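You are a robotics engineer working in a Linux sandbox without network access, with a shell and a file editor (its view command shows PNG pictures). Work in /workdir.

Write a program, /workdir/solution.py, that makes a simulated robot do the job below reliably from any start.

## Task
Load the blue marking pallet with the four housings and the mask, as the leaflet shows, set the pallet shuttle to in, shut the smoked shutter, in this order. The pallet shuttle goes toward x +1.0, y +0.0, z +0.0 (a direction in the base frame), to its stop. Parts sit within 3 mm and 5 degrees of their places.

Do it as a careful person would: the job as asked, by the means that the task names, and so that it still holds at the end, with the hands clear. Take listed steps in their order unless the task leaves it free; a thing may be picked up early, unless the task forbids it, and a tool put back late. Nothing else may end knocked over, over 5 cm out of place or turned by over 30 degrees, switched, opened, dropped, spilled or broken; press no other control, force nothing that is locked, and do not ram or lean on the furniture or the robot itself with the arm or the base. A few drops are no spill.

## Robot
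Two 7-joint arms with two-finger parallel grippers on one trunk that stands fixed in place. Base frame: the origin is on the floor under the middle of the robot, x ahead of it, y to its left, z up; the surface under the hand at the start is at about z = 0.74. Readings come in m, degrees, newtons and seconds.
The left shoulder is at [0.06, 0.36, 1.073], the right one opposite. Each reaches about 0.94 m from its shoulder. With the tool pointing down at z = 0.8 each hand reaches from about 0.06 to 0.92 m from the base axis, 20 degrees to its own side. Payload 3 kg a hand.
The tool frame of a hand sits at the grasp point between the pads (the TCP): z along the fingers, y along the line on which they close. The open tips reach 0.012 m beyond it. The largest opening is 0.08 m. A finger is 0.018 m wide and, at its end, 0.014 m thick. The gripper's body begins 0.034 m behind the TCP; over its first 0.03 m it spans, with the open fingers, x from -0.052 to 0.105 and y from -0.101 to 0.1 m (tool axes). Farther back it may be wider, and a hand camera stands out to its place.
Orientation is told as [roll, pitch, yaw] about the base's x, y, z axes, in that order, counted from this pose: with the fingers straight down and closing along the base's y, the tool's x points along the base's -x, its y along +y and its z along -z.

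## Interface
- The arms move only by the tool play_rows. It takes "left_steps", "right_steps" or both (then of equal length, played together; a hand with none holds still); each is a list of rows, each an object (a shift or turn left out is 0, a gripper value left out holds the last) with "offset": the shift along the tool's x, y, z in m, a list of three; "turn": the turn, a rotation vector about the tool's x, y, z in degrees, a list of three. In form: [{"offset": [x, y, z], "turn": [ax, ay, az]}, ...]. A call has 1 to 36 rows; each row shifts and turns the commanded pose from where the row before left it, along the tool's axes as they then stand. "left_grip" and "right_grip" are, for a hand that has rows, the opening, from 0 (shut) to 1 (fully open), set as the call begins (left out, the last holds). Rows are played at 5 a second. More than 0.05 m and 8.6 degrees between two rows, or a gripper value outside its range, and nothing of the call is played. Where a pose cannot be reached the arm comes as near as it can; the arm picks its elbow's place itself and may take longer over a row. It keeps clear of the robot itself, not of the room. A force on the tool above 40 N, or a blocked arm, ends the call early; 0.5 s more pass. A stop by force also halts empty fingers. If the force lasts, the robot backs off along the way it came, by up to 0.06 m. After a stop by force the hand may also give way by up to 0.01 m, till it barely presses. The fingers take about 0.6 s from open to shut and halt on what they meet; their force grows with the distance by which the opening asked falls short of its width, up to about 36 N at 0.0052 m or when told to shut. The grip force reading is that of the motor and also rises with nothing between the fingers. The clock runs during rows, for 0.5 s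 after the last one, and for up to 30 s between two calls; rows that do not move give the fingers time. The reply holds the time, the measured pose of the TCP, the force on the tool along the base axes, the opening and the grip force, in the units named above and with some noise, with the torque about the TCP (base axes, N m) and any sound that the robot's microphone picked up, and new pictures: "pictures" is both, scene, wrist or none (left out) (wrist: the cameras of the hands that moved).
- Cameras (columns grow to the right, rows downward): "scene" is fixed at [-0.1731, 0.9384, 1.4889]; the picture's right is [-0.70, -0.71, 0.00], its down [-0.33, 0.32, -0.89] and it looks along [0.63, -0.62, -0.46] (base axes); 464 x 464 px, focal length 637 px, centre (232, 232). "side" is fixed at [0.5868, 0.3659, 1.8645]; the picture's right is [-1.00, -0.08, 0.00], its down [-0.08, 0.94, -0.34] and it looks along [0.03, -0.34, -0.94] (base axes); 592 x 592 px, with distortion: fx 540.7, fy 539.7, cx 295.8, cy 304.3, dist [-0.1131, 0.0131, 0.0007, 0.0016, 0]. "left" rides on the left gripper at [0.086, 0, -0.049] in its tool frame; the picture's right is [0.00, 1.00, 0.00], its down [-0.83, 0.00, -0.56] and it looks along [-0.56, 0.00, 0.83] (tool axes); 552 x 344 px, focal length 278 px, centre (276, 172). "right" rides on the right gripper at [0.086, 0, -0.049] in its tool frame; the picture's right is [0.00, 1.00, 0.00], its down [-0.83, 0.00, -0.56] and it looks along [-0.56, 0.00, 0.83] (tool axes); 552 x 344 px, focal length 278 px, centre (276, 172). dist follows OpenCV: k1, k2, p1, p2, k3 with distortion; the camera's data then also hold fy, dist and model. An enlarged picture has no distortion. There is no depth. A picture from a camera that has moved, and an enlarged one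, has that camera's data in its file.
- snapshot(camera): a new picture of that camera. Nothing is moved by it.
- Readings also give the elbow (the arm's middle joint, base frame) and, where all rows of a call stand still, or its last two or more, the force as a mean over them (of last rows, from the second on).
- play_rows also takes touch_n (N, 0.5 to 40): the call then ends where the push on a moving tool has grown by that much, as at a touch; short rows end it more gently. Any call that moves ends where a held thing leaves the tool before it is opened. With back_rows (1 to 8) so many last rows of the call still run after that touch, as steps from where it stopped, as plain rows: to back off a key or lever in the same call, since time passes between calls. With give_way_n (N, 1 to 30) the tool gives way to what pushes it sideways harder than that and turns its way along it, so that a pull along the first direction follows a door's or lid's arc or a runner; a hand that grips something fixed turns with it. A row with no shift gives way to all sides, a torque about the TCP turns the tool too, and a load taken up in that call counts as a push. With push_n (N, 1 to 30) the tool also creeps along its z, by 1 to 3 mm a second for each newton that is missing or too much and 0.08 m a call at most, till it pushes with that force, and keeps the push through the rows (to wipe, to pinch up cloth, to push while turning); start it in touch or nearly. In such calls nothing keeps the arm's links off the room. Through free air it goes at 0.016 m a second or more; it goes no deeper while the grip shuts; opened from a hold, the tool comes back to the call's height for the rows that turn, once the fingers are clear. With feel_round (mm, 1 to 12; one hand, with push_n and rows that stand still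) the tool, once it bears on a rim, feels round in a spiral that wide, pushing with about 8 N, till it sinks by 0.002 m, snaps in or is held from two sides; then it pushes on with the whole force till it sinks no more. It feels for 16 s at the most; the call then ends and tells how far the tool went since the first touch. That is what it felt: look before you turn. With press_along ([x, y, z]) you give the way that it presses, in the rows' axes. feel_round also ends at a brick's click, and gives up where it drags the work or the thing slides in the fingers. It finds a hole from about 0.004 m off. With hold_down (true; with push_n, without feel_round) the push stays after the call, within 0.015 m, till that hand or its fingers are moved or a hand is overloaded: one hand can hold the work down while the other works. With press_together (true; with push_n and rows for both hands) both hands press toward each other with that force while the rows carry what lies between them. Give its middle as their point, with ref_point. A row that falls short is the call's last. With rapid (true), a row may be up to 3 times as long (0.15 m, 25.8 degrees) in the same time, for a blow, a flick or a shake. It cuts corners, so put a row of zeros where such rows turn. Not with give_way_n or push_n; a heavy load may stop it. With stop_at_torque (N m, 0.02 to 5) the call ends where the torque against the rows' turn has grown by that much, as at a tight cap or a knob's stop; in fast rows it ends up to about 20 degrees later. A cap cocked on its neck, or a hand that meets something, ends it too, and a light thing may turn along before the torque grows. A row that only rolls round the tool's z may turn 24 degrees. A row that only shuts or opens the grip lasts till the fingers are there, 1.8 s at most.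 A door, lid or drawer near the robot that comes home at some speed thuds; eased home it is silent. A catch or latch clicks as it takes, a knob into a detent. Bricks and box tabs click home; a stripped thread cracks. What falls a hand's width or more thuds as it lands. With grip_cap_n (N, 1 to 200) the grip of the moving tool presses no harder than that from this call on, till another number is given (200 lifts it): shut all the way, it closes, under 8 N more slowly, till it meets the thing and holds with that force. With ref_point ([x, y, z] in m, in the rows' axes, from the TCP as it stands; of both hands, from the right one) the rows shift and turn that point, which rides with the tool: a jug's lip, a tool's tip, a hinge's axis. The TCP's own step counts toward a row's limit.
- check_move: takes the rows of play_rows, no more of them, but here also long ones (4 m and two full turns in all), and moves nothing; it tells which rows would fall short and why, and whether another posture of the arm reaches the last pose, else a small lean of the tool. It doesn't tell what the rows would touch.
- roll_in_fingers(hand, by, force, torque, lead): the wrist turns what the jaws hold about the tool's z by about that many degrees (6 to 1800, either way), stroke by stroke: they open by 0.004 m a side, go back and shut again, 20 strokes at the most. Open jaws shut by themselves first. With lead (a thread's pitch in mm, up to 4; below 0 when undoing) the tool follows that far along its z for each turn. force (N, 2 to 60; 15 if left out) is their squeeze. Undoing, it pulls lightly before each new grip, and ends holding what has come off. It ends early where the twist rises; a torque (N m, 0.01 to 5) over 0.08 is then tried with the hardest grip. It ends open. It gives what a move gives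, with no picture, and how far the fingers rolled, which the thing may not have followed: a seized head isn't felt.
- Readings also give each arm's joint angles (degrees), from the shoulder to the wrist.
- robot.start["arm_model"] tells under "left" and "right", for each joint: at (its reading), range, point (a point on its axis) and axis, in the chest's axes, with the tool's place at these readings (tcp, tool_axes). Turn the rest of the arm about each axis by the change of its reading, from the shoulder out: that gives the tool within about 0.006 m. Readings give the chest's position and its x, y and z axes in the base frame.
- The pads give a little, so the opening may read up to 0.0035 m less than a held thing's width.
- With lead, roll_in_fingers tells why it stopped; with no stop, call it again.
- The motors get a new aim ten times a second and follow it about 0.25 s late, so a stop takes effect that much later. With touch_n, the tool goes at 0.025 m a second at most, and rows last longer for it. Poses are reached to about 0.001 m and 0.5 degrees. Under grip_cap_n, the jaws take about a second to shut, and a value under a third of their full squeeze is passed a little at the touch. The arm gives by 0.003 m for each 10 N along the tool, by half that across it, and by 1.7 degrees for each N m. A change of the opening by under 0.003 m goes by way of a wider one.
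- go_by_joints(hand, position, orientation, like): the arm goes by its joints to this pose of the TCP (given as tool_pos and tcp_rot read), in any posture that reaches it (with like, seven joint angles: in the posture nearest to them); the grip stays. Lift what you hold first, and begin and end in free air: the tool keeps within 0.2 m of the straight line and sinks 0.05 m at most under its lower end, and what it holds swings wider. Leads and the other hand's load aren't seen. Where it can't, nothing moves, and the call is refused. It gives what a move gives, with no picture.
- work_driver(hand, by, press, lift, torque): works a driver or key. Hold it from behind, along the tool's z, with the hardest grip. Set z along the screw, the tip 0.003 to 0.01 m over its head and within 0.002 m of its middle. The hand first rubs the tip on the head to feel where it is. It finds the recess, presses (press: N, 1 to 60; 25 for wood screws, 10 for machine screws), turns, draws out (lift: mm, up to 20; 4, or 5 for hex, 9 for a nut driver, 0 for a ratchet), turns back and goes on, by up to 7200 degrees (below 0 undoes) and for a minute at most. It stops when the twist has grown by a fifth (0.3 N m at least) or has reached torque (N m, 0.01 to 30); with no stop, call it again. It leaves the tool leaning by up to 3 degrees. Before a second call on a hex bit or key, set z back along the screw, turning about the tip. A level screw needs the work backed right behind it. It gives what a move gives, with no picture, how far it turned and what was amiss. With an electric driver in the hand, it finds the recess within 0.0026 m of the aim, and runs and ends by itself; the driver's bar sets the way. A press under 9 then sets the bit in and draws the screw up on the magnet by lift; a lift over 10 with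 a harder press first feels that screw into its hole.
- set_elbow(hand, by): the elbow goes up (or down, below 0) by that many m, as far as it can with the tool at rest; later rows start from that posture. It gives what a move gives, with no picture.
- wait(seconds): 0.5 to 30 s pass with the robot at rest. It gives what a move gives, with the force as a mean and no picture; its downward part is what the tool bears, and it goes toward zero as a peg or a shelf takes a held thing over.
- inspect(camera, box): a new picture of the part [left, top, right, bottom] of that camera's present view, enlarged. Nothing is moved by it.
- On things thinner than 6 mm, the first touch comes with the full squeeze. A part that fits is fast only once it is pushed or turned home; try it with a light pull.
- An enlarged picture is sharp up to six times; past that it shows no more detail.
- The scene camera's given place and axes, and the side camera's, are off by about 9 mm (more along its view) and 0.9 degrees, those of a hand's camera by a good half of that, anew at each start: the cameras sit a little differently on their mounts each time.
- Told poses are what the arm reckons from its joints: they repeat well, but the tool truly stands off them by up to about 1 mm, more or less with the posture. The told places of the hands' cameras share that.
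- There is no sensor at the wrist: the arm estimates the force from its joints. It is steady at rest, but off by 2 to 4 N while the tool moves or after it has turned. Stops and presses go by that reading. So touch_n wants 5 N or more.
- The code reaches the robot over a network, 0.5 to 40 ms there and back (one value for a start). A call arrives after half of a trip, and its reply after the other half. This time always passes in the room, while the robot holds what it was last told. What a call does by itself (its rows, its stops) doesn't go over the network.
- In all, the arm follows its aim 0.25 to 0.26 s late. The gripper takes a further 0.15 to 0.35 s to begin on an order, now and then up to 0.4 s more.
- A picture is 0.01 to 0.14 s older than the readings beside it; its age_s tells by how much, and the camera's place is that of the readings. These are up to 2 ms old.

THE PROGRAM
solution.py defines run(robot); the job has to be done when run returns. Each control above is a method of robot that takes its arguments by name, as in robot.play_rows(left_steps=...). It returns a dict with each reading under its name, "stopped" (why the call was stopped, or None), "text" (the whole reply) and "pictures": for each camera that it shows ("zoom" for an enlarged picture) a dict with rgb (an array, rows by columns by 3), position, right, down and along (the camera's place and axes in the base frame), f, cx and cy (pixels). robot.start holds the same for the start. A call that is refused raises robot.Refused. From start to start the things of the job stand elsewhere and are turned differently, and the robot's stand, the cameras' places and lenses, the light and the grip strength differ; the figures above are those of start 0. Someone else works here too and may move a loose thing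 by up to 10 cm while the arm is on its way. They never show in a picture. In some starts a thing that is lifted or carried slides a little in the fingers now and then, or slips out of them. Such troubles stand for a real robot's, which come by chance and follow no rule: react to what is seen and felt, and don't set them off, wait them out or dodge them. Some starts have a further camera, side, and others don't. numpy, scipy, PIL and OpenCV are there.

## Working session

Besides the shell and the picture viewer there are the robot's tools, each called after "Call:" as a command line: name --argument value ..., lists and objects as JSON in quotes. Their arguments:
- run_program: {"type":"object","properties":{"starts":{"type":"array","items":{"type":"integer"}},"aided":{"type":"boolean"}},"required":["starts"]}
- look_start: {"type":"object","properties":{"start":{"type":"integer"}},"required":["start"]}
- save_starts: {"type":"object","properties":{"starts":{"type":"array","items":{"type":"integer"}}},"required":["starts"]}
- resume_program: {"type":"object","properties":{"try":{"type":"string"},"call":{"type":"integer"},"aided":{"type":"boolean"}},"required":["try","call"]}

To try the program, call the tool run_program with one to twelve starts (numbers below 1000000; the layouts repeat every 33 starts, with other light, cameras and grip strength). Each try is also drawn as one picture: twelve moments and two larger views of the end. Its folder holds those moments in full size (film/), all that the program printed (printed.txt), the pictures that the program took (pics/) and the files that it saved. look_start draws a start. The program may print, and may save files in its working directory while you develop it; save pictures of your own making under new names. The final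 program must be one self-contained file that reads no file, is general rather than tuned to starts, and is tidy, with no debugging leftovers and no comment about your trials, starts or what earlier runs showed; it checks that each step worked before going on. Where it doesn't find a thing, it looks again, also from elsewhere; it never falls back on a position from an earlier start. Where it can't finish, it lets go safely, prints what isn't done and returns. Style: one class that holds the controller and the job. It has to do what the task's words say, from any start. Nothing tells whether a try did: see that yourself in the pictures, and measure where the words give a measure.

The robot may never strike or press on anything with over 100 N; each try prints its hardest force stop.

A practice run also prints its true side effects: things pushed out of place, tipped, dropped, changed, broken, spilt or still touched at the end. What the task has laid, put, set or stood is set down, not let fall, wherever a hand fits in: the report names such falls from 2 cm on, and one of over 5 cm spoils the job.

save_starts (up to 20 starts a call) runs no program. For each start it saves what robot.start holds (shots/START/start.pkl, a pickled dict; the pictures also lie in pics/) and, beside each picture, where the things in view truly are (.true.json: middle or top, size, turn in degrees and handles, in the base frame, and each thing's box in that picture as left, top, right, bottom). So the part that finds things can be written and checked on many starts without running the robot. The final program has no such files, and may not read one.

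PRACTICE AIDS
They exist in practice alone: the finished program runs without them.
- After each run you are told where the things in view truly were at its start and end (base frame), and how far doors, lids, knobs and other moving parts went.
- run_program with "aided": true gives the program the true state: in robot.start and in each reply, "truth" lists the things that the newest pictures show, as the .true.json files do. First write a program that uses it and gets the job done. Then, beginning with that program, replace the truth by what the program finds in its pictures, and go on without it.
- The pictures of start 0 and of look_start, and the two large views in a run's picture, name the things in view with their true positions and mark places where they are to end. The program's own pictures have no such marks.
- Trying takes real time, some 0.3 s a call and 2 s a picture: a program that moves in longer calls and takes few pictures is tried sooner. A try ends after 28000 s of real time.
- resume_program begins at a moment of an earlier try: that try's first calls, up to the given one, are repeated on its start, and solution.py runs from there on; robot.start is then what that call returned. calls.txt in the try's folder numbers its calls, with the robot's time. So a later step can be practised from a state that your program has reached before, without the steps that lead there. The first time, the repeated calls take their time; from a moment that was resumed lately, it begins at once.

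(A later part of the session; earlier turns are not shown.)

```bash
cd /workdir && ls && wc -l src/*.py && cat src/00_head.py src/10_geom.py
```

```text
__pycache__
base.py
build.sh
cal4.pk
chk.py
core.py
draw.py
drops.py
fit.py
h1.py
lg.py
meas.py
meas2.py
mont.py
off.py
ov.py
p1.py
pics
runs
s1.py
s2.py
shots
solution.py
src
src_v1
start0
t1.py
t2.py
t3.py
t4.py
t5.py
t6.py
t7.py
t8.py
tr.py
v
vv.py
  114 src/00_head.py
  171 src/10_geom.py
  207 src/20_motion.py
  204 src/30_vision.py
   50 src/40_station.py
   72 src/50_parts.py
  139 src/55_search.py
  152 src/60_plan.py
  128 src/70_handle.py
   73 src/75_slide.py
   52 src/80_job.py
   10 src/dev_collect.py
   33 src/dev_common.py
   58 src/dev_drops.py
   28 src/dev_fumble.py
    7 src/dev_job.py
   28 src/dev_load.py
 1526 total
"""Load the marking pallet, run the shuttle in and shut the smoked shutter.

The job is done by the hand cameras alone.  Edge models of the pallet and the parts
are fitted to their pictures; the pallet also serves to calibrate the camera mounts.
Grasps and paths are checked against box models of the hand and of the station.

Conventions
    pose    4 x 4 matrix, in the base frame unless said otherwise, in metres
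    stance  tool pose as (x, y, z, yaw, tilt, lean), with the angles in degrees: the jaws close
            along a line that is turned by yaw and rises by lean, and tilt turns the hand
            about that line (below 0 its camera goes down)
    box     4 x 4 matrix that maps the cube [-1, 1]^3 onto the box
The drawings below give boxes as (x0, x1, y0, y1, z0, z1) in millimetres.
"""
import itertools
from functools import partial
from types import SimpleNamespace

import cv2
import numpy as np
from numpy.linalg import inv, norm
from scipy.optimize import least_squares
from scipy.spatial.transform import Rotation

MM = 0.001
TABLE_Z = 0.74
SIDES = {"right": -1, "left": 1}
NO_BOXES = np.empty((0, 4, 4))
CORNERS = np.array(list(itertools.product((-1, 1), repeat=3)))
BOX_TURNS = np.round(Rotation.create_group("O").as_matrix())
PLAN_STEP = 2 * MM

# The leaflet, with the pallet's label toward the robot: order and pocket (y, in mm).
POCKETS = {"red": 48, "silver": 17, "black": -17, "gold": -48}

# The station, from the middle of the pallet's top face with the shuttle out.
PALLET_TOP = 40 * MM
POCKET_DEPTH = 9 * MM
PIN_TOP = 25 * MM
PALLET = [(-32, 32, -80, 80, -14, 0), (-3, 3, 68, 74, 0, 25), (-3, 3, -74, -68, 0, 25)]
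SHUTTLE = [(-146, -124, -11, 11, -14, 15), (-146, -43, -7, 7, -21, -13), (-44, 44, -94, 94, -24, -7)]
SHUTTER = [(98, 132, -14, 14, 133, 151)]
FRAME = [(-103, 272, -123, 123, -40, -32), (-65, 140, 44, 56, -32, -23), (-65, 140, -56, -44, -32, -23),
         (130, 268, -112, 112, -32, 160), (145, 255, -66, 66, 160, 235)]

# The parts, with the axes that they have on the pallet.
HOUSING = [(-20, 20, -12, 12, -11, 11)]
BEVEL = 0.17
MASK = [(-20, 20, -6, 6, 2, 23), (-27, 27, -79, 79, 0, 2)]

# The leaflet on its stand: width and length in mm, slope in degrees.
LEAFLET_WIDTH, LEAFLET_LENGTH, LEAFLET_SLOPE = 426, 305, 62

# The hand in the tool frame, with some room to spare: body, block, camera, its strut, wrist.
HAND = [(-30, 30, -106, 106, -102, -31), (-57, -30, -22, 22, -90, -35), (64, 109, -19, 19, -72, -28),
        (30, 75, -12, 12, -105, -55), (-52, 52, -52, 52, -300, -102), (-80, 80, -90, 90, -175, -115)]
FINGER_TIP = 12 * MM
FINGER_HALF_WIDTH = 9.5 * MM
FULL_OPENING = 80 * MM

# The arm.
SHOULDER = np.array([0.06, 0.36, 1.073])
WRIST_BEHIND_TOOL = 0.207
WRIST_OFF_AXIS = 0.088
ARM_RADIUS = 0.07
LONGEST_ARM = 0.714
SHORTEST_ARM = 0.24
ROLL_RANGE = (-195, 105)
SAFE_Z = 1.10
REST = (0.36, 0.52, 1.12, 0, 0, 0)
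READY, READY_JOINTS = (0.62, 0.36, 1.14, 0, 0, 0), [0, 0, 0, 108, 0, 72, 0]

# Handling.
HOVER = 40 * MM
LEAST_ROOM = 2 * MM
TOUCH = 7.0
TILTS = (0, -10, 10, -20, 20, -32, 32, 45)
TILTS_ON_TABLE = (-20, 45)
AWKWARD_OFFSETS = [(-0.6, 0), (0.6, 0), (0, 0.35), (-0.7, 0.3), (0.7, 0.3)]
SIDESTEPS = np.array([(-20, 0), (0, 45), (0, -45), (0, 80), (0, -80), (-50, 0)]) * MM
HOLE_MATCH = 0.27

# Stances of the left hand to look from, counted from the pallet; the right hand mirrors them.
LOOKOUTS = [(-0.13, 0.20, 0.33, 0, 0), (-0.13, 0.05, 0.22, 0, 0), (0.0, 0.13, 0.23, -90, 0),
            (0.0, 0.26, 0.32, 0, 14), (-0.10, 0.38, 0.32, 0, 0)]
PALLET_VIEWS = [(-0.02, 0, 0.11, 0, 0), (-0.04, 0.03, 0.11, -90, 0), (-0.04, 0, 0.11, 0, -22),
                (-0.06, 0.02, 0.13, -45, 0), (-0.05, 0, 0.15, 0, 0)]
CABIN_VIEW = (-0.02, 0, 0.16, 0, -50)


class MarkingJob:
    """The controller and the job.  A step that fails raises RuntimeError with the reason."""

    def __init__(self, robot):
        self.robot = robot
        self.reading = robot.start
        self.aim = {hand: self.tool(hand) for hand in SIDES}
        self.mount = {}
        for hand in SIDES:
            picture = robot.start["pictures"][hand]
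            axes = np.column_stack([picture["right"], picture["down"], picture["along"]])
            self.mount[hand] = inv(self.tool(hand)) @ self.pose(picture["position"], axes)
        self.calibrated = set()
        self.station = None
        self.leaflet = NO_BOXES
        self.first_views = {}
        self.mishaps = []
        self.chance = np.random.default_rng(0)
        self.shuttle = self.make_slider("shuttle", SHUTTLE, (-135, 0, 7), (195, 0, 0), (-15, -20, -25))
        self.shutter = self.make_slider("shutter", SHUTTER, (107, 0, 143), (0, 0, -85), (-40, -45, -50))
        self.held = dict.fromkeys(SIDES)
        self.pallet = self.make_pallet()
        self.parts = [self.make_housing(name) for name in POCKETS] + [self.make_mask()]

    # ------------------------------------------------------------------ geometry

    @staticmethod
    def pose(place=(0, 0, 0), axes=np.eye(3)):
        pose = np.eye(4)
        pose[:3, :3], pose[:3, 3] = axes, place
        return pose

    @staticmethod
    def turn(x=0.0, y=0.0, z=0.0):
        """Rotation by these degrees about x, then y, then z."""
        return Rotation.from_euler("xyz", [x, y, z], degrees=True).as_matrix()

    @staticmethod
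    def apply(pose, points):
        return np.asarray(points) @ pose[:3, :3].T + pose[:3, 3]

    @classmethod
    def nudged(cls, pose, change, axes=np.eye(3)):
        """The pose shifted by change[:3] and turned on the spot by change[3:] (radians)."""
        spin = Rotation.from_rotvec(axes @ change[3:]).as_matrix()
        return cls.pose(pose[:3, 3] + axes @ change[:3], spin @ pose[:3, :3])

    @staticmethod
    def slant(pose):
        """By how many degrees a pose is off the upright."""
        return np.degrees(np.arccos(np.clip(pose[2, 2], -1, 1)))

    @classmethod
    def boxes(cls, drawing):
        spans = np.reshape(drawing, (-1, 3, 2)) * MM
        return np.array([cls.pose(span.mean(1), np.diag(np.ptp(span, axis=1) / 2)) for span in spans])

    @staticmethod
    def clearance(moving, fixed):
        """Least gap between two sets of boxes, along their faces' normals."""
        def gaps(first, second):
            halves = norm(first[:, :3, :3], axis=1)
            normals = (first[:, :3, :3] / halves[:, None]).transpose(0, 2, 1)
            spans = np.tensordot(normals, second[:, :3], axes=(2, 1))
            apart = np.abs(spans[..., 3] - normals @ first[:, :3, 3:])
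            return (apart - np.abs(spans[..., :3]).sum(3) - halves[..., None]).max(1)
        moving = moving.reshape(-1, 4, 4)
        return np.maximum(gaps(moving, fixed), gaps(fixed, moving).T).min()

    @staticmethod
    def stance_poses(stances):
        stances = np.atleast_2d(stances)
        poses = np.tile(np.eye(4), (len(stances), 1, 1))
        angles = stances[:, [4, 5, 3]] + [180, 0, 0]
        poses[:, :3, :3] = Rotation.from_euler("yxz", angles, degrees=True).as_matrix()
        poses[:, :3, 3] = stances[:, :3]
        return poses

    @classmethod
    def stance(cls, hand, pose):
        """The stance of a tool pose, with the yaw counted as the wrist can turn to it."""
        yaw = np.degrees(np.arctan2(-pose[0, 1], pose[1, 1]))
        lean = np.degrees(np.arctan2(pose[2, 1], np.hypot(pose[0, 1], pose[1, 1])))
        fingers = pose[:3, 2] @ cls.turn(x=lean, z=yaw)
        middle = cls.bearing(hand, pose[:3, 3]) + SIDES[hand] * np.mean(ROLL_RANGE)
        yaw = middle + (yaw - middle + 180) % 360 - 180
        return np.array([*pose[:3, 3], yaw, np.degrees(np.arctan2(-fingers[0], -fingers[2])), lean])

    @classmethod
    def stance_at(cls, hand, hold, place):
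        """The stance that brings a part, held in this way, to a place."""
        return cls.stance(hand, place @ inv(hold))

    @staticmethod
    def bearing(hand, places):
        return np.degrees(np.arctan2(places[..., 1] - SIDES[hand] * SHOULDER[1], places[..., 0] - SHOULDER[0]))

    @staticmethod
    def raised(stance, height):
        return stance + [0, 0, height, 0, 0, 0]

    @staticmethod
    def sweep(path, step, degrees):
        """Stances along a path, no further apart than the given step and turn."""
        stances = [np.asarray(path[0], float)]
        for goal in path[1:]:
            change = goal - stances[-1]
            count = int(np.ceil(max(norm(change[:3]) / step, norm(change[3:]) / degrees) - 1e-6))
            stances += list(np.linspace(stances[-1], goal, count + 1)[1:])
        return np.array(stances)

    # ------------------------------------------------------------------ models

    @staticmethod
    def lines(pairs, spacing):
        """Edge samples (point and direction) along straight edges given in mm."""
        samples = []
        for start, end in np.array(pairs, float):
            length = norm(end - start)
            for share in np.linspace(1.5 / length, 1 - 1.5 / length, max(2, round(length / spacing))):
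                samples.append([(start + share * (end - start)) * MM, (end - start) / length])
        return samples

    @classmethod
    def rectangle(cls, x, y, z, half_x, half_y, spacing):
        corners = [(x + i * half_x, y + j * half_y, z) for i, j in ((1, 1), (-1, 1), (-1, -1), (1, -1))]
        return cls.lines([(corners[k - 1], corners[k]) for k in range(4)], spacing)

    @staticmethod
    def circle(x, y, z, radius):
        return [[np.array([x + radius * np.cos(a), y + radius * np.sin(a), z]) * MM, [-np.sin(a), np.cos(a), 0]]
                for a in np.arange(8) * np.pi / 4]

    @classmethod
    def box_edges(cls, span, spacing):
        x0, x1, y0, y1, z0, z1 = span
        rims = [cls.rectangle((x0 + x1) / 2, (y0 + y1) / 2, z, (x1 - x0) / 2, (y1 - y0) / 2, spacing)
                for z in (z0, z1)]
        return rims[0] + rims[1] + cls.lines([((x, y, z0), (x, y, z1)) for x in (x0, x1) for y in (y0, y1)], spacing)

    def make_pallet(self):
        edges = self.rectangle(0, 0, 0, 32, 80, 4) + self.rectangle(-27, 0, 0.4, 3.1, 30.1, 4)
        for y in POCKETS.values():
            edges += self.rectangle(0, y, 0, 20.5, 12.5, 3)
        return SimpleNamespace(name="pallet", colour="blue", boxes=self.boxes(PALLET),
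                               edges=np.array(edges), outline=(70 * MM, 164 * MM), pose=None)

    def make_housing(self, colour):
        seat = self.pose([0, POCKETS[colour] * MM, HOUSING[0][5] * MM - POCKET_DEPTH])
        bevelled = HOUSING[0] - BEVEL * np.sign(HOUSING[0])
        edges = self.box_edges(bevelled, 2.5) + self.circle(15, 0, 11, 2) + self.circle(-15, 0, 11, 2)
        return SimpleNamespace(name=colour + " housing", colour=colour, boxes=self.boxes(HOUSING),
                               edges=np.array(edges), outline=(40 * MM, 24 * MM), yaw_doubt=90,
                               topple=180, holes=SimpleNamespace(boxes=self.boxes(HOUSING), edges=np.array(edges[-16:])),
                               foot=HOUSING[0][4] * MM, face=HOUSING[0][5] * MM, bite=10.5 * MM,
                               seat=seat, entry=POCKET_DEPTH, pose=None, may_have_fallen=False)

    def make_mask(self):
        edges = self.rectangle(0, 0, 2, 27, 79, 4) + self.circle(0, 71, 2, 4) + self.circle(0, -71, 2, 4)
        for y in POCKETS.values():
            edges += self.rectangle(0, y, 2, 11, 8, 3)
        height = 2 * HOUSING[0][5] * MM - POCKET_DEPTH
        return SimpleNamespace(name="mask", colour="grey", boxes=self.boxes(MASK),
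                               edges=np.array(edges), outline=(54 * MM, 158 * MM), yaw_doubt=8,
                               topple=30, holes=None,
                               foot=0.0, face=MASK[1][5] * MM, bite=16 * MM,
                               seat=self.pose([0, 0, height]), entry=PIN_TOP - height, pose=None, may_have_fallen=False)

    def make_slider(self, name, drawing, hold, travel, tilts):
        """A thing on runners, with its handle (the first box), where to hold that, and how to lean for it."""
        return SimpleNamespace(name=name, boxes=self.boxes(drawing), edges=np.array(self.box_edges(drawing[0], 2.5)),
                               hold=np.array(hold) * MM, travel=np.array(travel) * MM, tilts=tilts, shift=np.zeros(3))

    def finger_boxes(self, opening):
        gap = opening / MM / 2
        finger = [(-9.5, 9.5, gap, gap + 14.5, -8, 12), (-11, 11, gap, gap + 26, -34, -8)]
        return self.boxes(finger + [(x0, x1, -y1, -y0, z0, z1) for x0, x1, y0, y1, z0, z1 in finger])

    def station_boxes(self):
        """The frame, the shuttle and the shutter's handle as they now stand."""
        sliders = [self.pose(slider.shift) @ slider.boxes for slider in (self.shuttle, self.shutter)]
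        return self.station @ np.concatenate([self.boxes(FRAME), *sliders])

    def things_boxes(self, without=None):
        """The pallet and the parts that lie at known places."""
        things = [thing for thing in [self.pallet] + self.parts if thing.pose is not None and thing is not without]
        return np.concatenate([thing.pose @ thing.boxes for thing in things] + [NO_BOXES])

    def scenery(self, without=None):
        """All that is known to stand on the table."""
        return np.concatenate([self.station_boxes(), self.things_boxes(without), self.leaflet])

    def obstacles(self, without=None):
        table = self.pose([0, 0, TABLE_Z]) @ self.boxes([(0, 2000, -1000, 1000, -500, 0)])
        return np.concatenate([table, self.scenery(without)])
```

```bash
cd /workdir && cat src/20_motion.py
```

```text
    # ------------------------------------------------------------------ motion

    def tool(self, hand):
        """The measured pose of the tool."""
        axes = self.turn(*self.reading[hand + "_tcp_rot"]) @ self.turn(y=180)
        return self.pose(self.reading[hand + "_tool_pos"], axes)

    def here(self, hand):
        """The stance that the hand was last told to take."""
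        return self.stance(hand, self.aim[hand])

    def gap(self, hand):
        return self.reading[hand + "_finger_gap"]

    def holding(self, hand):
        """Whether the jaws stand as wide as what they have taken."""
        return self.held[hand] is not None and abs(self.gap(hand) - self.held[hand].width + MM) < 4 * MM

    def rows(self, hand, path, step, degrees):
        """The rows that lead along a path, and the pose at the end of each."""
        poses = list(self.stance_poses(self.sweep([self.here(hand), *path], step, degrees)))
        poses = poses[1:] or poses
        changes = [inv(before) @ after for before, after in zip([self.aim[hand]] + poses, poses)]
        rows = [{"offset": change[:3, 3].tolist(),
                 "turn": Rotation.from_matrix(change[:3, :3]).as_rotvec(degrees=True).tolist()}
                for change in changes]
        return rows, poses

    def move(self, hand, *path, step=0.035, touch=None):
        """Follow a path of stances.  With touch (N), tell whether a contact ended the move."""
        rows, poses = self.rows(hand, path, step, 7.5)
        options = {} if touch is None else {"touch_n": touch}
        rows, poses = rows + [{}], poses + poses[-1:]
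        for first in range(0, len(rows), 36):
            before, self.aim[hand] = self.aim[hand], poses[first:first + 36][-1]
            self.reading = self.robot.play_rows(**{hand + "_steps": rows[first:first + 36]}, **options)
            stopped = self.reading["stopped"]
            if stopped and "as much as was asked" in stopped:
                self.aim[hand] = self.pose(self.halt(hand, before, poses[first:first + 36]), self.aim[hand][:3, :3])
                return True
            if not stopped and self.astray(hand):
                self.reading = self.robot.wait(seconds=1.0)
                stopped = self.astray(hand) and f"the {hand} hand fell short of its aim"
            if stopped:
                self.aim[hand] = self.tool(hand)
            if self.held[hand] and not self.holding(hand):
                raise RuntimeError(f"the {self.held[hand].part.name} slipped out of the fingers")
            if stopped:
                raise RuntimeError(stopped)
        return False

    def halt(self, hand, start, poses):
        """The point of a path at which the hand has come to rest."""
        places = self.sweep([pose[:3, 3] for pose in [start, *poses]], 0.1 * MM, 1)
        return places[norm(places - self.tool(hand)[:3, 3], axis=1).argmin()]

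    def astray(self, hand):
        miss = inv(self.aim[hand]) @ self.tool(hand)
        return norm(miss[:3, 3]) > 8 * MM or Rotation.from_matrix(miss[:3, :3]).magnitude() > np.radians(3)

    def settle(self, hand, stance):
        """Bring the measured stance onto the given one.

        The arm ignores changes of under a millimetre, so each correction comes with a hop.
        """
        for _ in range(4):
            miss = stance - self.stance(hand, self.tool(hand))
            if norm(miss[:2]) < 0.17 * MM and abs(miss[2]) < MM and norm(miss[3:]) < 0.25:
                return
            aim = self.here(hand) + miss
            self.move(hand, self.raised(aim, 4 * MM), aim, step=4 * MM)

    def grip(self, hand, opening):
        """Set the jaws and wait until they are at rest."""
        self.reading = self.robot.play_rows(**{hand + "_steps": [{}] * 3,
                                               hand + "_grip": float(min(opening / FULL_OPENING, 1.0))})
        for _ in range(4):
            before = self.gap(hand)
            self.reading = self.robot.wait(seconds=0.5)
            if abs(self.gap(hand) - before) < 0.3 * MM:
                break

    # ------------------------------------------------------------------ paths

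    def arm_lines(self, hand, stances):
        """For each stance, the line from the shoulder to the wrist."""
        poses = self.stance_poses(stances)
        axes = poses[:, :3, 2]
        behind = poses[:, :3, 3] - WRIST_BEHIND_TOOL * axes - SHOULDER * [1, SIDES[hand], 1]
        across = behind - axes * (behind * axes).sum(1, keepdims=True)
        return behind - WRIST_OFF_AXIS * across / norm(across, axis=1, keepdims=True)

    def stretch(self, hand, stances):
        return norm(self.arm_lines(hand, stances), axis=1)

    def arm_box(self, hand, stance):
        """A box about the wrist and the forearm; the elbow lies above it."""
        line = self.arm_lines(hand, stance)[0]
        along = line / norm(line)
        level = np.cross([0, 0, 1], along)
        axes = np.column_stack([along, level / norm(level), np.cross(along, level / norm(level))])
        middle = SHOULDER * [1, SIDES[hand], 1] + line - along * (0.15 - ARM_RADIUS)
        return self.pose(middle, axes * [0.15, ARM_RADIUS + 0.03, ARM_RADIUS])

    def reaches(self, hand, stances):
        stances = np.atleast_2d(stances)
        roll = SIDES[hand] * (stances[:, 3] - self.bearing(hand, stances))
        stretch = self.stretch(hand, stances)
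        return (SHORTEST_ARM < stretch.min() and stretch.max() < LONGEST_ARM
                and ROLL_RANGE[0] < roll.min() and roll.max() < ROLL_RANGE[1])

    def can_follow(self, hand, path):
        """Whether the robot itself finds a path within its reach."""
        self.take_turn(hand)
        rows, _ = self.rows(hand, path, 0.2, 40)
        text = self.robot.check_move(**{hand + "_steps": rows[:36]})["text"]
        if "would fall short" in text: self.dbg('CANNOT', hand, np.array(path) * [1000, 1000, 1000, 1, 1, 1], text[:600])
        return "would fall short" not in text

    def room(self, path, boxes, obstacles):
        """The least clearance along a path of boxes that are given in the tool frame."""
        return self.clearance(self.stance_poses(self.sweep(path, 0.012, 6))[:, None] @ boxes, obstacles)

    def route(self, hand, start, goal, boxes, obstacles):
        """The shortest clear path among: straight, over the top, and round by the station's front."""
        margin = np.clip(min(self.room([stance], boxes, obstacles) for stance in (start, goal)) - MM, MM, 12 * MM)
        paths = []
        for height, front in itertools.product((0, 0.82, 0.86, 0.92, 1.0, SAFE_Z), (np.inf, -0.03, -0.11)):
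            above = [self.raised(stance, max(0, height - stance[2])) for stance in (start, goal)]
            back = [np.minimum(stance, [self.station[0, 3] + front] + [np.inf] * 5) for stance in above]
            paths.append([start, above[0], back[0], back[1], above[1], goal])
            level = np.array([*back[1][:2], back[0][2], *back[1][3:]])
            paths.append([start, above[0], back[0], level, back[1], above[1], goal])
        for path in sorted(paths, key=lambda path: norm(np.diff(path, axis=0)[:, :3], axis=1).sum()):
            if self.reaches(hand, self.sweep(path[1:], 0.03, 15)) and self.room(path, boxes, obstacles) > margin:
                return path[1:]
        return None

    def escape(self, start, boxes, obstacles):
        """The short way up and aside that gains the most room."""
        ways = [start + np.pad([(0, 0, 0), (0, 0, rise), (x, y, rise), (x, y, HOVER)], ((0, 0), (0, 3)))
                for x, y in [(0, 0), *SIDESTEPS] for rise in (15 * MM, 0)]
        return max(ways, key=lambda way: round(3 * self.room(way, boxes, obstacles)
                                               + min(self.room(way[-1:], boxes, obstacles), 12 * MM), 3))

    def follow_route(self, hand, goal):
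        """Go to a stance by a clear path, with whatever the hand holds."""
        held = self.held[hand]
        load = held.hold @ held.part.boxes if held else NO_BOXES
        boxes = np.concatenate([self.boxes(HAND), self.finger_boxes(self.gap(hand)), load])
        path = self.route(hand, self.here(hand), goal, boxes, self.obstacles())
        if path is None:
            self.move(hand, *self.escape(self.here(hand), boxes, self.obstacles()), step=5 * MM, touch=2 * TOUCH)
            path = self.route(hand, self.here(hand), goal, boxes, self.obstacles())
        if path is None:
            raise RuntimeError(f"there is no clear path for the {hand} hand")
        self.move(hand, *path, step=0.025 if held else 0.035)

    def twisted(self, hand):
        """Whether the shoulder has swung round, which brings the arm close to its joints' limits."""
        return abs(self.reading[hand + "_joint angles"][0]) > 110

    def untwist(self, hand):
        """Swing the shoulder back, at a stance where the upper arm stands upright."""
        ready = self.mirrored(hand, READY)
        self.follow_route(hand, ready)
        self.dbg('UNTWIST', hand, self.reading[hand + "_joint angles"])
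        self.reading = self.robot.go_by_joints(hand=hand, position=ready[:3].tolist(), orientation=[0, 0, 0],
                                               like=READY_JOINTS)
        self.dbg('UNTWISTED', hand, self.reading[hand + "_joint angles"], self.reading['stopped'])
        self.aim[hand] = self.tool(hand)

    def travel(self, hand, goal):
        """Go to a stance, and get there in a sound posture."""
        for _ in range(2):
            if self.twisted(hand):
                self.untwist(hand)
            self.follow_route(hand, goal)
            if not self.twisted(hand):
                return

    @staticmethod
    def mirrored(hand, stance):
        """A stance of the left hand, as this hand takes it."""
        return np.array(stance) * [1, SIDES[hand], 1, SIDES[hand], 1, SIDES[hand]]

    def at_rest(self, hand):
        return norm((self.here(hand) - self.mirrored(hand, REST))[:3]) < 0.01

    def park(self, hand):
        if not self.at_rest(hand):
            self.travel(hand, self.mirrored(hand, REST))

    def take_turn(self, hand):
        """Get the other arm out of the way, and this one ready."""
        self.park("right" if hand == "left" else "left")
        if hand not in self.calibrated:
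            self.calibrate(hand)

    def go_to_view(self, hand, view):
        """Go to a stance to look from, drawn toward the shoulder as far as the arm needs."""
        stance = self.mirrored(hand, [*view, 0]) + [*self.station[:3, 3], 0, 0, 0]
        toward = SHOULDER[:2] * [1, SIDES[hand]] - stance[:2]
        while self.stretch(hand, stance)[0] > LONGEST_ARM - 0.02:
            stance[:2] += 0.005 * toward / norm(toward)
        self.travel(hand, stance)
```

```bash
cd /workdir && cat src/60_plan.py src/70_handle.py
```

```text
    # ------------------------------------------------------------------ planning

    def grasps(self, part, pose, offsets=((0, 0),)):
        """The ways to hold a part by its first box from above: its pose in the tool frame, and its width there.

        offsets: how far off the box's middle to take it, and how much less deep, as shares.
        """
        box = part.boxes[0]
        for turn in BOX_TURNS[(pose[:3, :3] @ BOX_TURNS)[:, 2, 2] > 0.6]:
            halves = np.abs(np.diag(box)[:3] @ turn)
            for hand, tilt, (aside, shallow) in itertools.product(SIDES, TILTS, offsets):
                tool = self.stance_poses([aside * halves[0], 0, halves[2] - (1 - shallow) * part.bite, 0, tilt, 0])[0]
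                tool[:2, 3] -= 5 * MM * tool[:2, 2]
                tool[2, 3] += FINGER_TIP * abs(tool[2, 2]) + FINGER_HALF_WIDTH * abs(tool[2, 0])
                hold = inv(self.pose(box[:3, 3], turn) @ tool)
                yield SimpleNamespace(hand=hand, part=part, hold=hold, width=2 * halves[1])

    def way_out(self, hand, stance, rise, opening, obstacles, load=NO_BOXES):
        """The roomiest short path from a stance into free air, as shifts, and a mark for its room.

        It begins with a straight rise, after which the load too has to be clear.
        """
        body, fingers = self.boxes(HAND), self.finger_boxes(opening)
        arm_room = self.clearance(self.arm_box(hand, stance), obstacles)
        if min(self.room([stance], np.concatenate([body, fingers]), obstacles), arm_room) < LEAST_ROOM:
            return None, -np.inf
        axis = self.stance_poses(stance)[0, :3, 2]
        ways = [[(0, 0, HOVER)], [axis * HOVER / axis[2]]]
        ways += [[(x, y, rise), (x, y, HOVER)] for x, y in SIDESTEPS]
        best, best_mark = None, -np.inf
        for way in ways:
            shifts = np.pad([(0, 0, rise), *way], ((0, 0), (0, 3)))
            path = [stance, *(stance + shifts)]
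            if not self.reaches(hand, path):
                continue
            rooms = [min(self.room(path, body, obstacles), arm_room / 2),
                     self.room(path[1:], np.concatenate([fingers, load]), obstacles)]
            mark = min(rooms[0] / MM, 10) + 2 * min(rooms[1] / MM, 5)
            if min(rooms) >= LEAST_ROOM and mark > best_mark + 1.5:
                best, best_mark = shifts, mark
            if best is not None and rooms[0] > 10 * MM and rooms[1] > min(rise - MM, 5 * MM):
                break
        return best, best_mark

    def strain(self, hand, stance):
        """Marks off for tilting, for a stretched arm, for reaching across, and for what has gone wrong before."""
        stretch = self.stretch(hand, stance)[0] - LONGEST_ARM + 0.04
        across = SIDES[hand] * (self.station[1, 3] - stance[1]) - 0.05
        failed = sum(np.exp(-norm((stance - other) / [0.03, 0.03, 0.03, 30, 30, 30])) for other in self.mishaps)
        return norm(stance[4:]) / 8 + max(0.0, stretch) / (6 * MM) + max(0.0, across) / (20 * MM) + 12 * failed

    def visit(self, grasp, place, entry=0.0):
        """How a hand gets to and from a part at a place, with open jaws and with the part; None if it can't.

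        entry: how far the part sinks into that place.
        """
        hand, part = grasp.hand, grasp.part
        stance = self.stance_at(hand, grasp.hold, place)
        if not self.reaches(hand, stance):
            return None
        obstacles = self.obstacles(without=part)
        laden, laden_mark = self.way_out(hand, stance, entry + 3 * MM, grasp.width, obstacles, grasp.hold @ part.boxes)
        if laden is None:
            return None
        obstacles = np.concatenate([obstacles, place @ part.boxes])
        for opening in grasp.width + np.array([16, 8]) * MM:
            bare, bare_mark = self.way_out(hand, stance, 0.0, opening, obstacles)
            if bare is not None:
                return SimpleNamespace(grasp=grasp, place=place, entry=entry, stance=stance, laden=laden, bare=bare,
                                       opening=opening, mark=min(laden_mark, bare_mark) - self.strain(hand, stance))
        return None

    def picks(self, part, offsets=((0, 0),)):
        """The visits that take a part from where it lies, rising straight until it is clear of all around it."""
        obstacles = self.scenery(without=part)
        for entry in np.arange(0, HOVER - 4 * MM, 3 * MM):
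            if self.clearance(self.pose([0, 0, entry + 3 * MM]) @ part.pose @ part.boxes, obstacles) > LEAST_ROOM:
                break
        found = (self.visit(grasp, part.pose, entry) for grasp in self.grasps(part, part.pose, offsets))
        return [visit for visit in found if visit]

    def landing(self, grasp, spot):
        """How a held part comes onto the table at a spot: as near to upright as the hand can turn it there."""
        stance = self.stance_at(grasp.hand, grasp.hold, spot)
        place = self.stance_poses([*stance[:4], np.clip(stance[4], *TILTS_ON_TABLE), 0])[0] @ grasp.hold
        place[:2, 3] = spot[:2, 3]
        place[2, 3] += TABLE_Z - self.carried(place @ grasp.part.boxes, CORNERS)[..., 2].min()
        return place

    def puts(self, grasp, spot=None):
        """The visits that bring a part to a spot on the table or else to its seat, for both ways round."""
        turns = [self.pose(axes=self.turn(z=yaw)) for yaw in (0, 180)]
        if spot is None:
            found = (self.visit(grasp, self.pallet.pose @ grasp.part.seat @ turn, grasp.part.entry) for turn in turns)
        else:
            found = (self.visit(grasp, self.landing(grasp, spot @ turn)) for turn in turns)
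        return [visit for visit in found if visit]

    def free_spots(self, part):
        """Places on the table with room all round for a part, nearest to the pallet first."""
        obstacles = self.scenery(without=part)
        spots = itertools.product((-0.145, -0.08, 0, 0.07), (0.075, 0.13, 0.19, 0.25, 0.32), (1, -1), (0, 90, 45, -45))
        for x, y, side, yaw in sorted(spots, key=lambda spot: np.hypot(*spot[:2])):
            place = self.pose([*(self.station[:2, 3] + (x, y * side)), TABLE_Z - part.foot], self.turn(z=yaw))
            if self.clearance(place @ part.boxes, obstacles) > 20 * MM:
                yield place

    def best_transfer(self, transfers):
        """The best of these pairs of visits that the robot agrees to."""
        def mark(transfer):
            pick, put = transfer
            return min(pick.mark, put.mark) + (pick.mark + put.mark) / 2 - abs(pick.stance[3] - put.stance[3]) / 90
        for pick, put in sorted(transfers, key=mark, reverse=True)[:8]:
            path = [pick.stance + pick.bare[-1], pick.stance, put.stance + put.laden[-1], put.stance]
            if self.can_follow(pick.grasp.hand, path):
                return pick, put
        return None

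    def plan(self, part):
        """A pick and a put: onto the pallet if one grasp serves for both, else to a better spot on the table."""
        picks = self.picks(part)
        direct = [(pick, put) for pick in picks for put in self.puts(pick.grasp)] if self.slant(part.pose) < 40 else []
        transfer = self.best_transfer(direct) or self.plan_via_table(part, picks)
        transfer = transfer or self.plan_via_table(part, self.picks(part, AWKWARD_OFFSETS))
        if transfer is None:
            raise RuntimeError(f"no hand can bring the {part.name} to its place")
        return transfer

    def plan_via_table(self, part, picks):
        """A transfer to a spot from which the part can be loaded.  One that lies wrong is turned over on the way."""
        def slant(pick):
            return max(self.slant(self.landing(pick.grasp, np.eye(4))), 20)
        onward = [put for grasp in self.grasps(part, part.seat) for put in self.puts(grasp)] if picks else []
        onward = sorted(onward, key=lambda put: -put.mark)[:8]
        picks = sorted(picks, key=lambda pick: slant(pick) - pick.mark)
        for some in (picks[:6], picks[6:18]):
            for spot in self.free_spots(part) if some else ():
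                if any(self.visit(put.grasp, spot) for put in onward):
                    good = [pick for pick in some if slant(pick) < slant(some[0]) + 15]
                    transfer = self.best_transfer([(pick, put) for pick in good for put in self.puts(pick.grasp, spot)])
                    if transfer:
                        return transfer
        return None

    def plan_aside(self, grasp):
        """A put on the table for a part that is in the hand."""
        for spot in self.free_spots(grasp.part):
            for put in self.puts(grasp, spot):
                if self.can_follow(grasp.hand, [put.stance + put.laden[-1], put.stance]):
                    return put
        raise RuntimeError(f"there is nowhere to set the {grasp.part.name} down")

    # ------------------------------------------------------------------ picking and putting

    def mishap(self, visit, reason):
        """The error for a visit that has failed, which later plans are to shun."""
        self.mishaps.append(visit.stance)
        return RuntimeError(reason)

    def back_out(self, hand, way):
        """Go on along a way out, from wherever on it the hand has stopped."""
        stances = self.sweep(way, 5 * MM, 5)
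        self.move(hand, *stances[norm((stances - self.here(hand))[:, :3], axis=1).argmin():], step=10 * MM)

    def pick(self, visit):
        """Look at the part from just above, take it and lift it."""
        grasp = visit.grasp
        hand, part = grasp.hand, grasp.part
        self.take_turn(hand)
        self.travel(hand, visit.stance + visit.bare[-1])
        self.grip(hand, visit.opening)
        pose, support = self.locate(hand, part, part.pose, [5 * MM, 5 * MM, 0, 0, 0, 8], [3 * MM, 3 * MM, MM, 1, 1, 5])
        if support < 0.4:
            raise self.mishap(visit, f"the {part.name} is not where it was seen")
        part.pose = pose
        stance = self.stance_at(hand, grasp.hold, pose)
        self.move(hand, *(stance + visit.bare[::-1]), step=5 * MM, touch=TOUCH)
        if self.tool(hand)[2, 3] > stance[2] + 2 * MM:
            self.back_out(hand, stance + visit.bare)
            raise self.mishap(visit, f"the fingers met something on the way to the {part.name}")
        self.grip(hand, 0)
        self.held[hand] = grasp
        if not self.holding(hand):
            self.held[hand] = None
            self.grip(hand, visit.opening)
            self.move(hand, *(stance + visit.bare), step=10 * MM)
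            raise self.mishap(visit, f"the fingers did not get the {part.name}")
        offset = self.apply(inv(self.tool(hand)), pose[:3, 3])
        grasp.hold = self.pose([offset[0], 0, offset[2]], grasp.hold[:3, :3])
        part.pose = None
        self.dbg('picked', self.gap(hand) * 1000, self.tool(hand)[:3, 3] * 1000)
        self.move(hand, *(stance + visit.laden), step=10 * MM)

    def sight(self, hand):
        """See in one picture where the pallet is and how the part sits in the fingers."""
        grasp = self.held[hand]
        part, tool = grasp.part, self.tool(hand)
        pose = tool @ grasp.hold
        view = self.look(hand, np.concatenate([self.surround(part, pose, 10 * MM),
                                               self.surround(self.pallet, self.pallet.pose, 3 * MM)]))
        pose, support = self.track(view, part, pose, [MM, 0.5 * MM, 0.4 * MM, 0.5, 0.5, 0.5],
                                   [5 * MM, 0, 6 * MM, 0, 16, 0], self.things_boxes(), tool[:3, :3])
        d = inv(tool) @ pose; self.dbg('   hold change', (d[:3, 3] - grasp.hold[:3, 3]) * 1000, Rotation.from_matrix(d[:3, :3] @ grasp.hold[:3, :3].T).as_rotvec(degrees=True), support)
        if support > 0.5:
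            grasp.hold = inv(tool) @ pose
        others = np.concatenate([self.things_boxes(without=self.pallet), pose @ part.boxes])
        pose, support = self.track(view, self.pallet, self.pallet.pose, [MM, MM, 0.3 * MM, 0.05, 0.05, 0.5],
                                   [10 * MM, 3 * MM, 0, 0, 0, 2], others)
        if support > 0.5:
            self.move_pallet(pose)

    def lower(self, hand, stance):
        """Sink till the load bears, and on for as long as it gives; tell how far above the stance that ends."""
        height = np.inf
        while stance[2] + 1.5 * MM < self.tool(hand)[2, 3] < height - 0.7 * MM:
            height = self.tool(hand)[2, 3]
            self.move(hand, self.raised(self.here(hand), stance[2] - height - 4 * MM), step=2 * MM, touch=TOUCH)
            self.dbg('   lower', (self.tool(hand)[:3, 3] - stance[:3]) * 1000, self.reading[hand + '_force'], bool(self.reading['stopped']))
        return self.tool(hand)[2, 3] - stance[2]

    def put(self, visit):
        """Carry the part over, set it down and let go."""
        grasp = visit.grasp
        hand, part = grasp.hand, grasp.part
        self.travel(hand, visit.stance + visit.laden[-1])
        seat = inv(self.pallet.pose) @ visit.place
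        for shift in np.array([(0, 0), (0, 0), (0, 0.7), (0, -0.7), (0.7, 0), (-0.7, 0), (0, 1.4), (0, -1.4)]) * MM:
            if visit.entry:
                self.sight(hand)
            place = self.pallet.pose @ seat
            stance = self.stance_at(hand, grasp.hold, place) + [*shift, 0, 0, 0, 0]
            self.move(hand, *(stance + visit.laden[::-1]), step=5 * MM, touch=TOUCH)
            if visit.entry:
                self.settle(hand, stance + visit.laden[0])
            if self.lower(hand, stance) < (2 * MM if visit.entry else 10 * MM):
                break
            self.back_out(hand, [stance, *(stance + visit.laden)])
        else:
            raise self.mishap(visit, f"the {part.name} does not go into its place")
        self.grip(hand, visit.opening)
        self.held[hand], part.pose = None, place
        self.move(hand, *(stance + visit.bare), step=10 * MM)
        if visit.entry:
            self.check_seat(hand, part)

    def check_seat(self, hand, part):
        """Make sure that a part that has been let go sits in its place, the right way up."""
        view = self.look(hand, self.surround(part, part.pose, 8 * MM))
        pose, support = self.fit(view, part, part.pose, [MM, MM, MM, 1, 1, 1], self.things_boxes(without=part))
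        self.dbg('   shows', part.name, (pose[:3, 3] - part.pose[:3, 3]) * 1000, support, part.holes and self.hole_mark(view, part, pose))
        if support < 0.5 or not self.near(pose, part.pose) or (part.holes and self.hole_mark(view, part, pose) < 0):
            part.pose = None
            raise RuntimeError(f"the {part.name} does not seem to sit in its place")

    @staticmethod
    def near(pose, other):
        """Whether two poses agree, with a half turn about the upright counting as none."""
        between = inv(other) @ pose
        turned = np.abs(between[:3, :3] - np.diag([between[0, 0]] * 2 + [1])).max()
        return norm(between[:3, 3]) < 2.5 * MM and turned < 0.06

    def seated(self, part):
        return part.pose is not None and self.near(part.pose, self.pallet.pose @ part.seat)

    def move_pallet(self, pose):
        """Note a new pose of the pallet, with the parts on it and the shuttle under it."""
        for part in filter(self.seated, self.parts):
            part.pose = pose @ inv(self.pallet.pose) @ part.pose
        self.pallet.pose = pose
        self.shuttle.shift = np.array([pose[0, 3] - self.station[0, 3], 0, 0])

    def empty_hands(self):
        """Set down what is still held, and open the fingers that have lost their part."""
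        for hand in SIDES:
            if self.holding(hand):
                self.put(self.plan_aside(self.held[hand]))
            elif self.held[hand]:
                self.grip(hand, self.held[hand].width + 8 * MM)
                self.held[hand] = None
```

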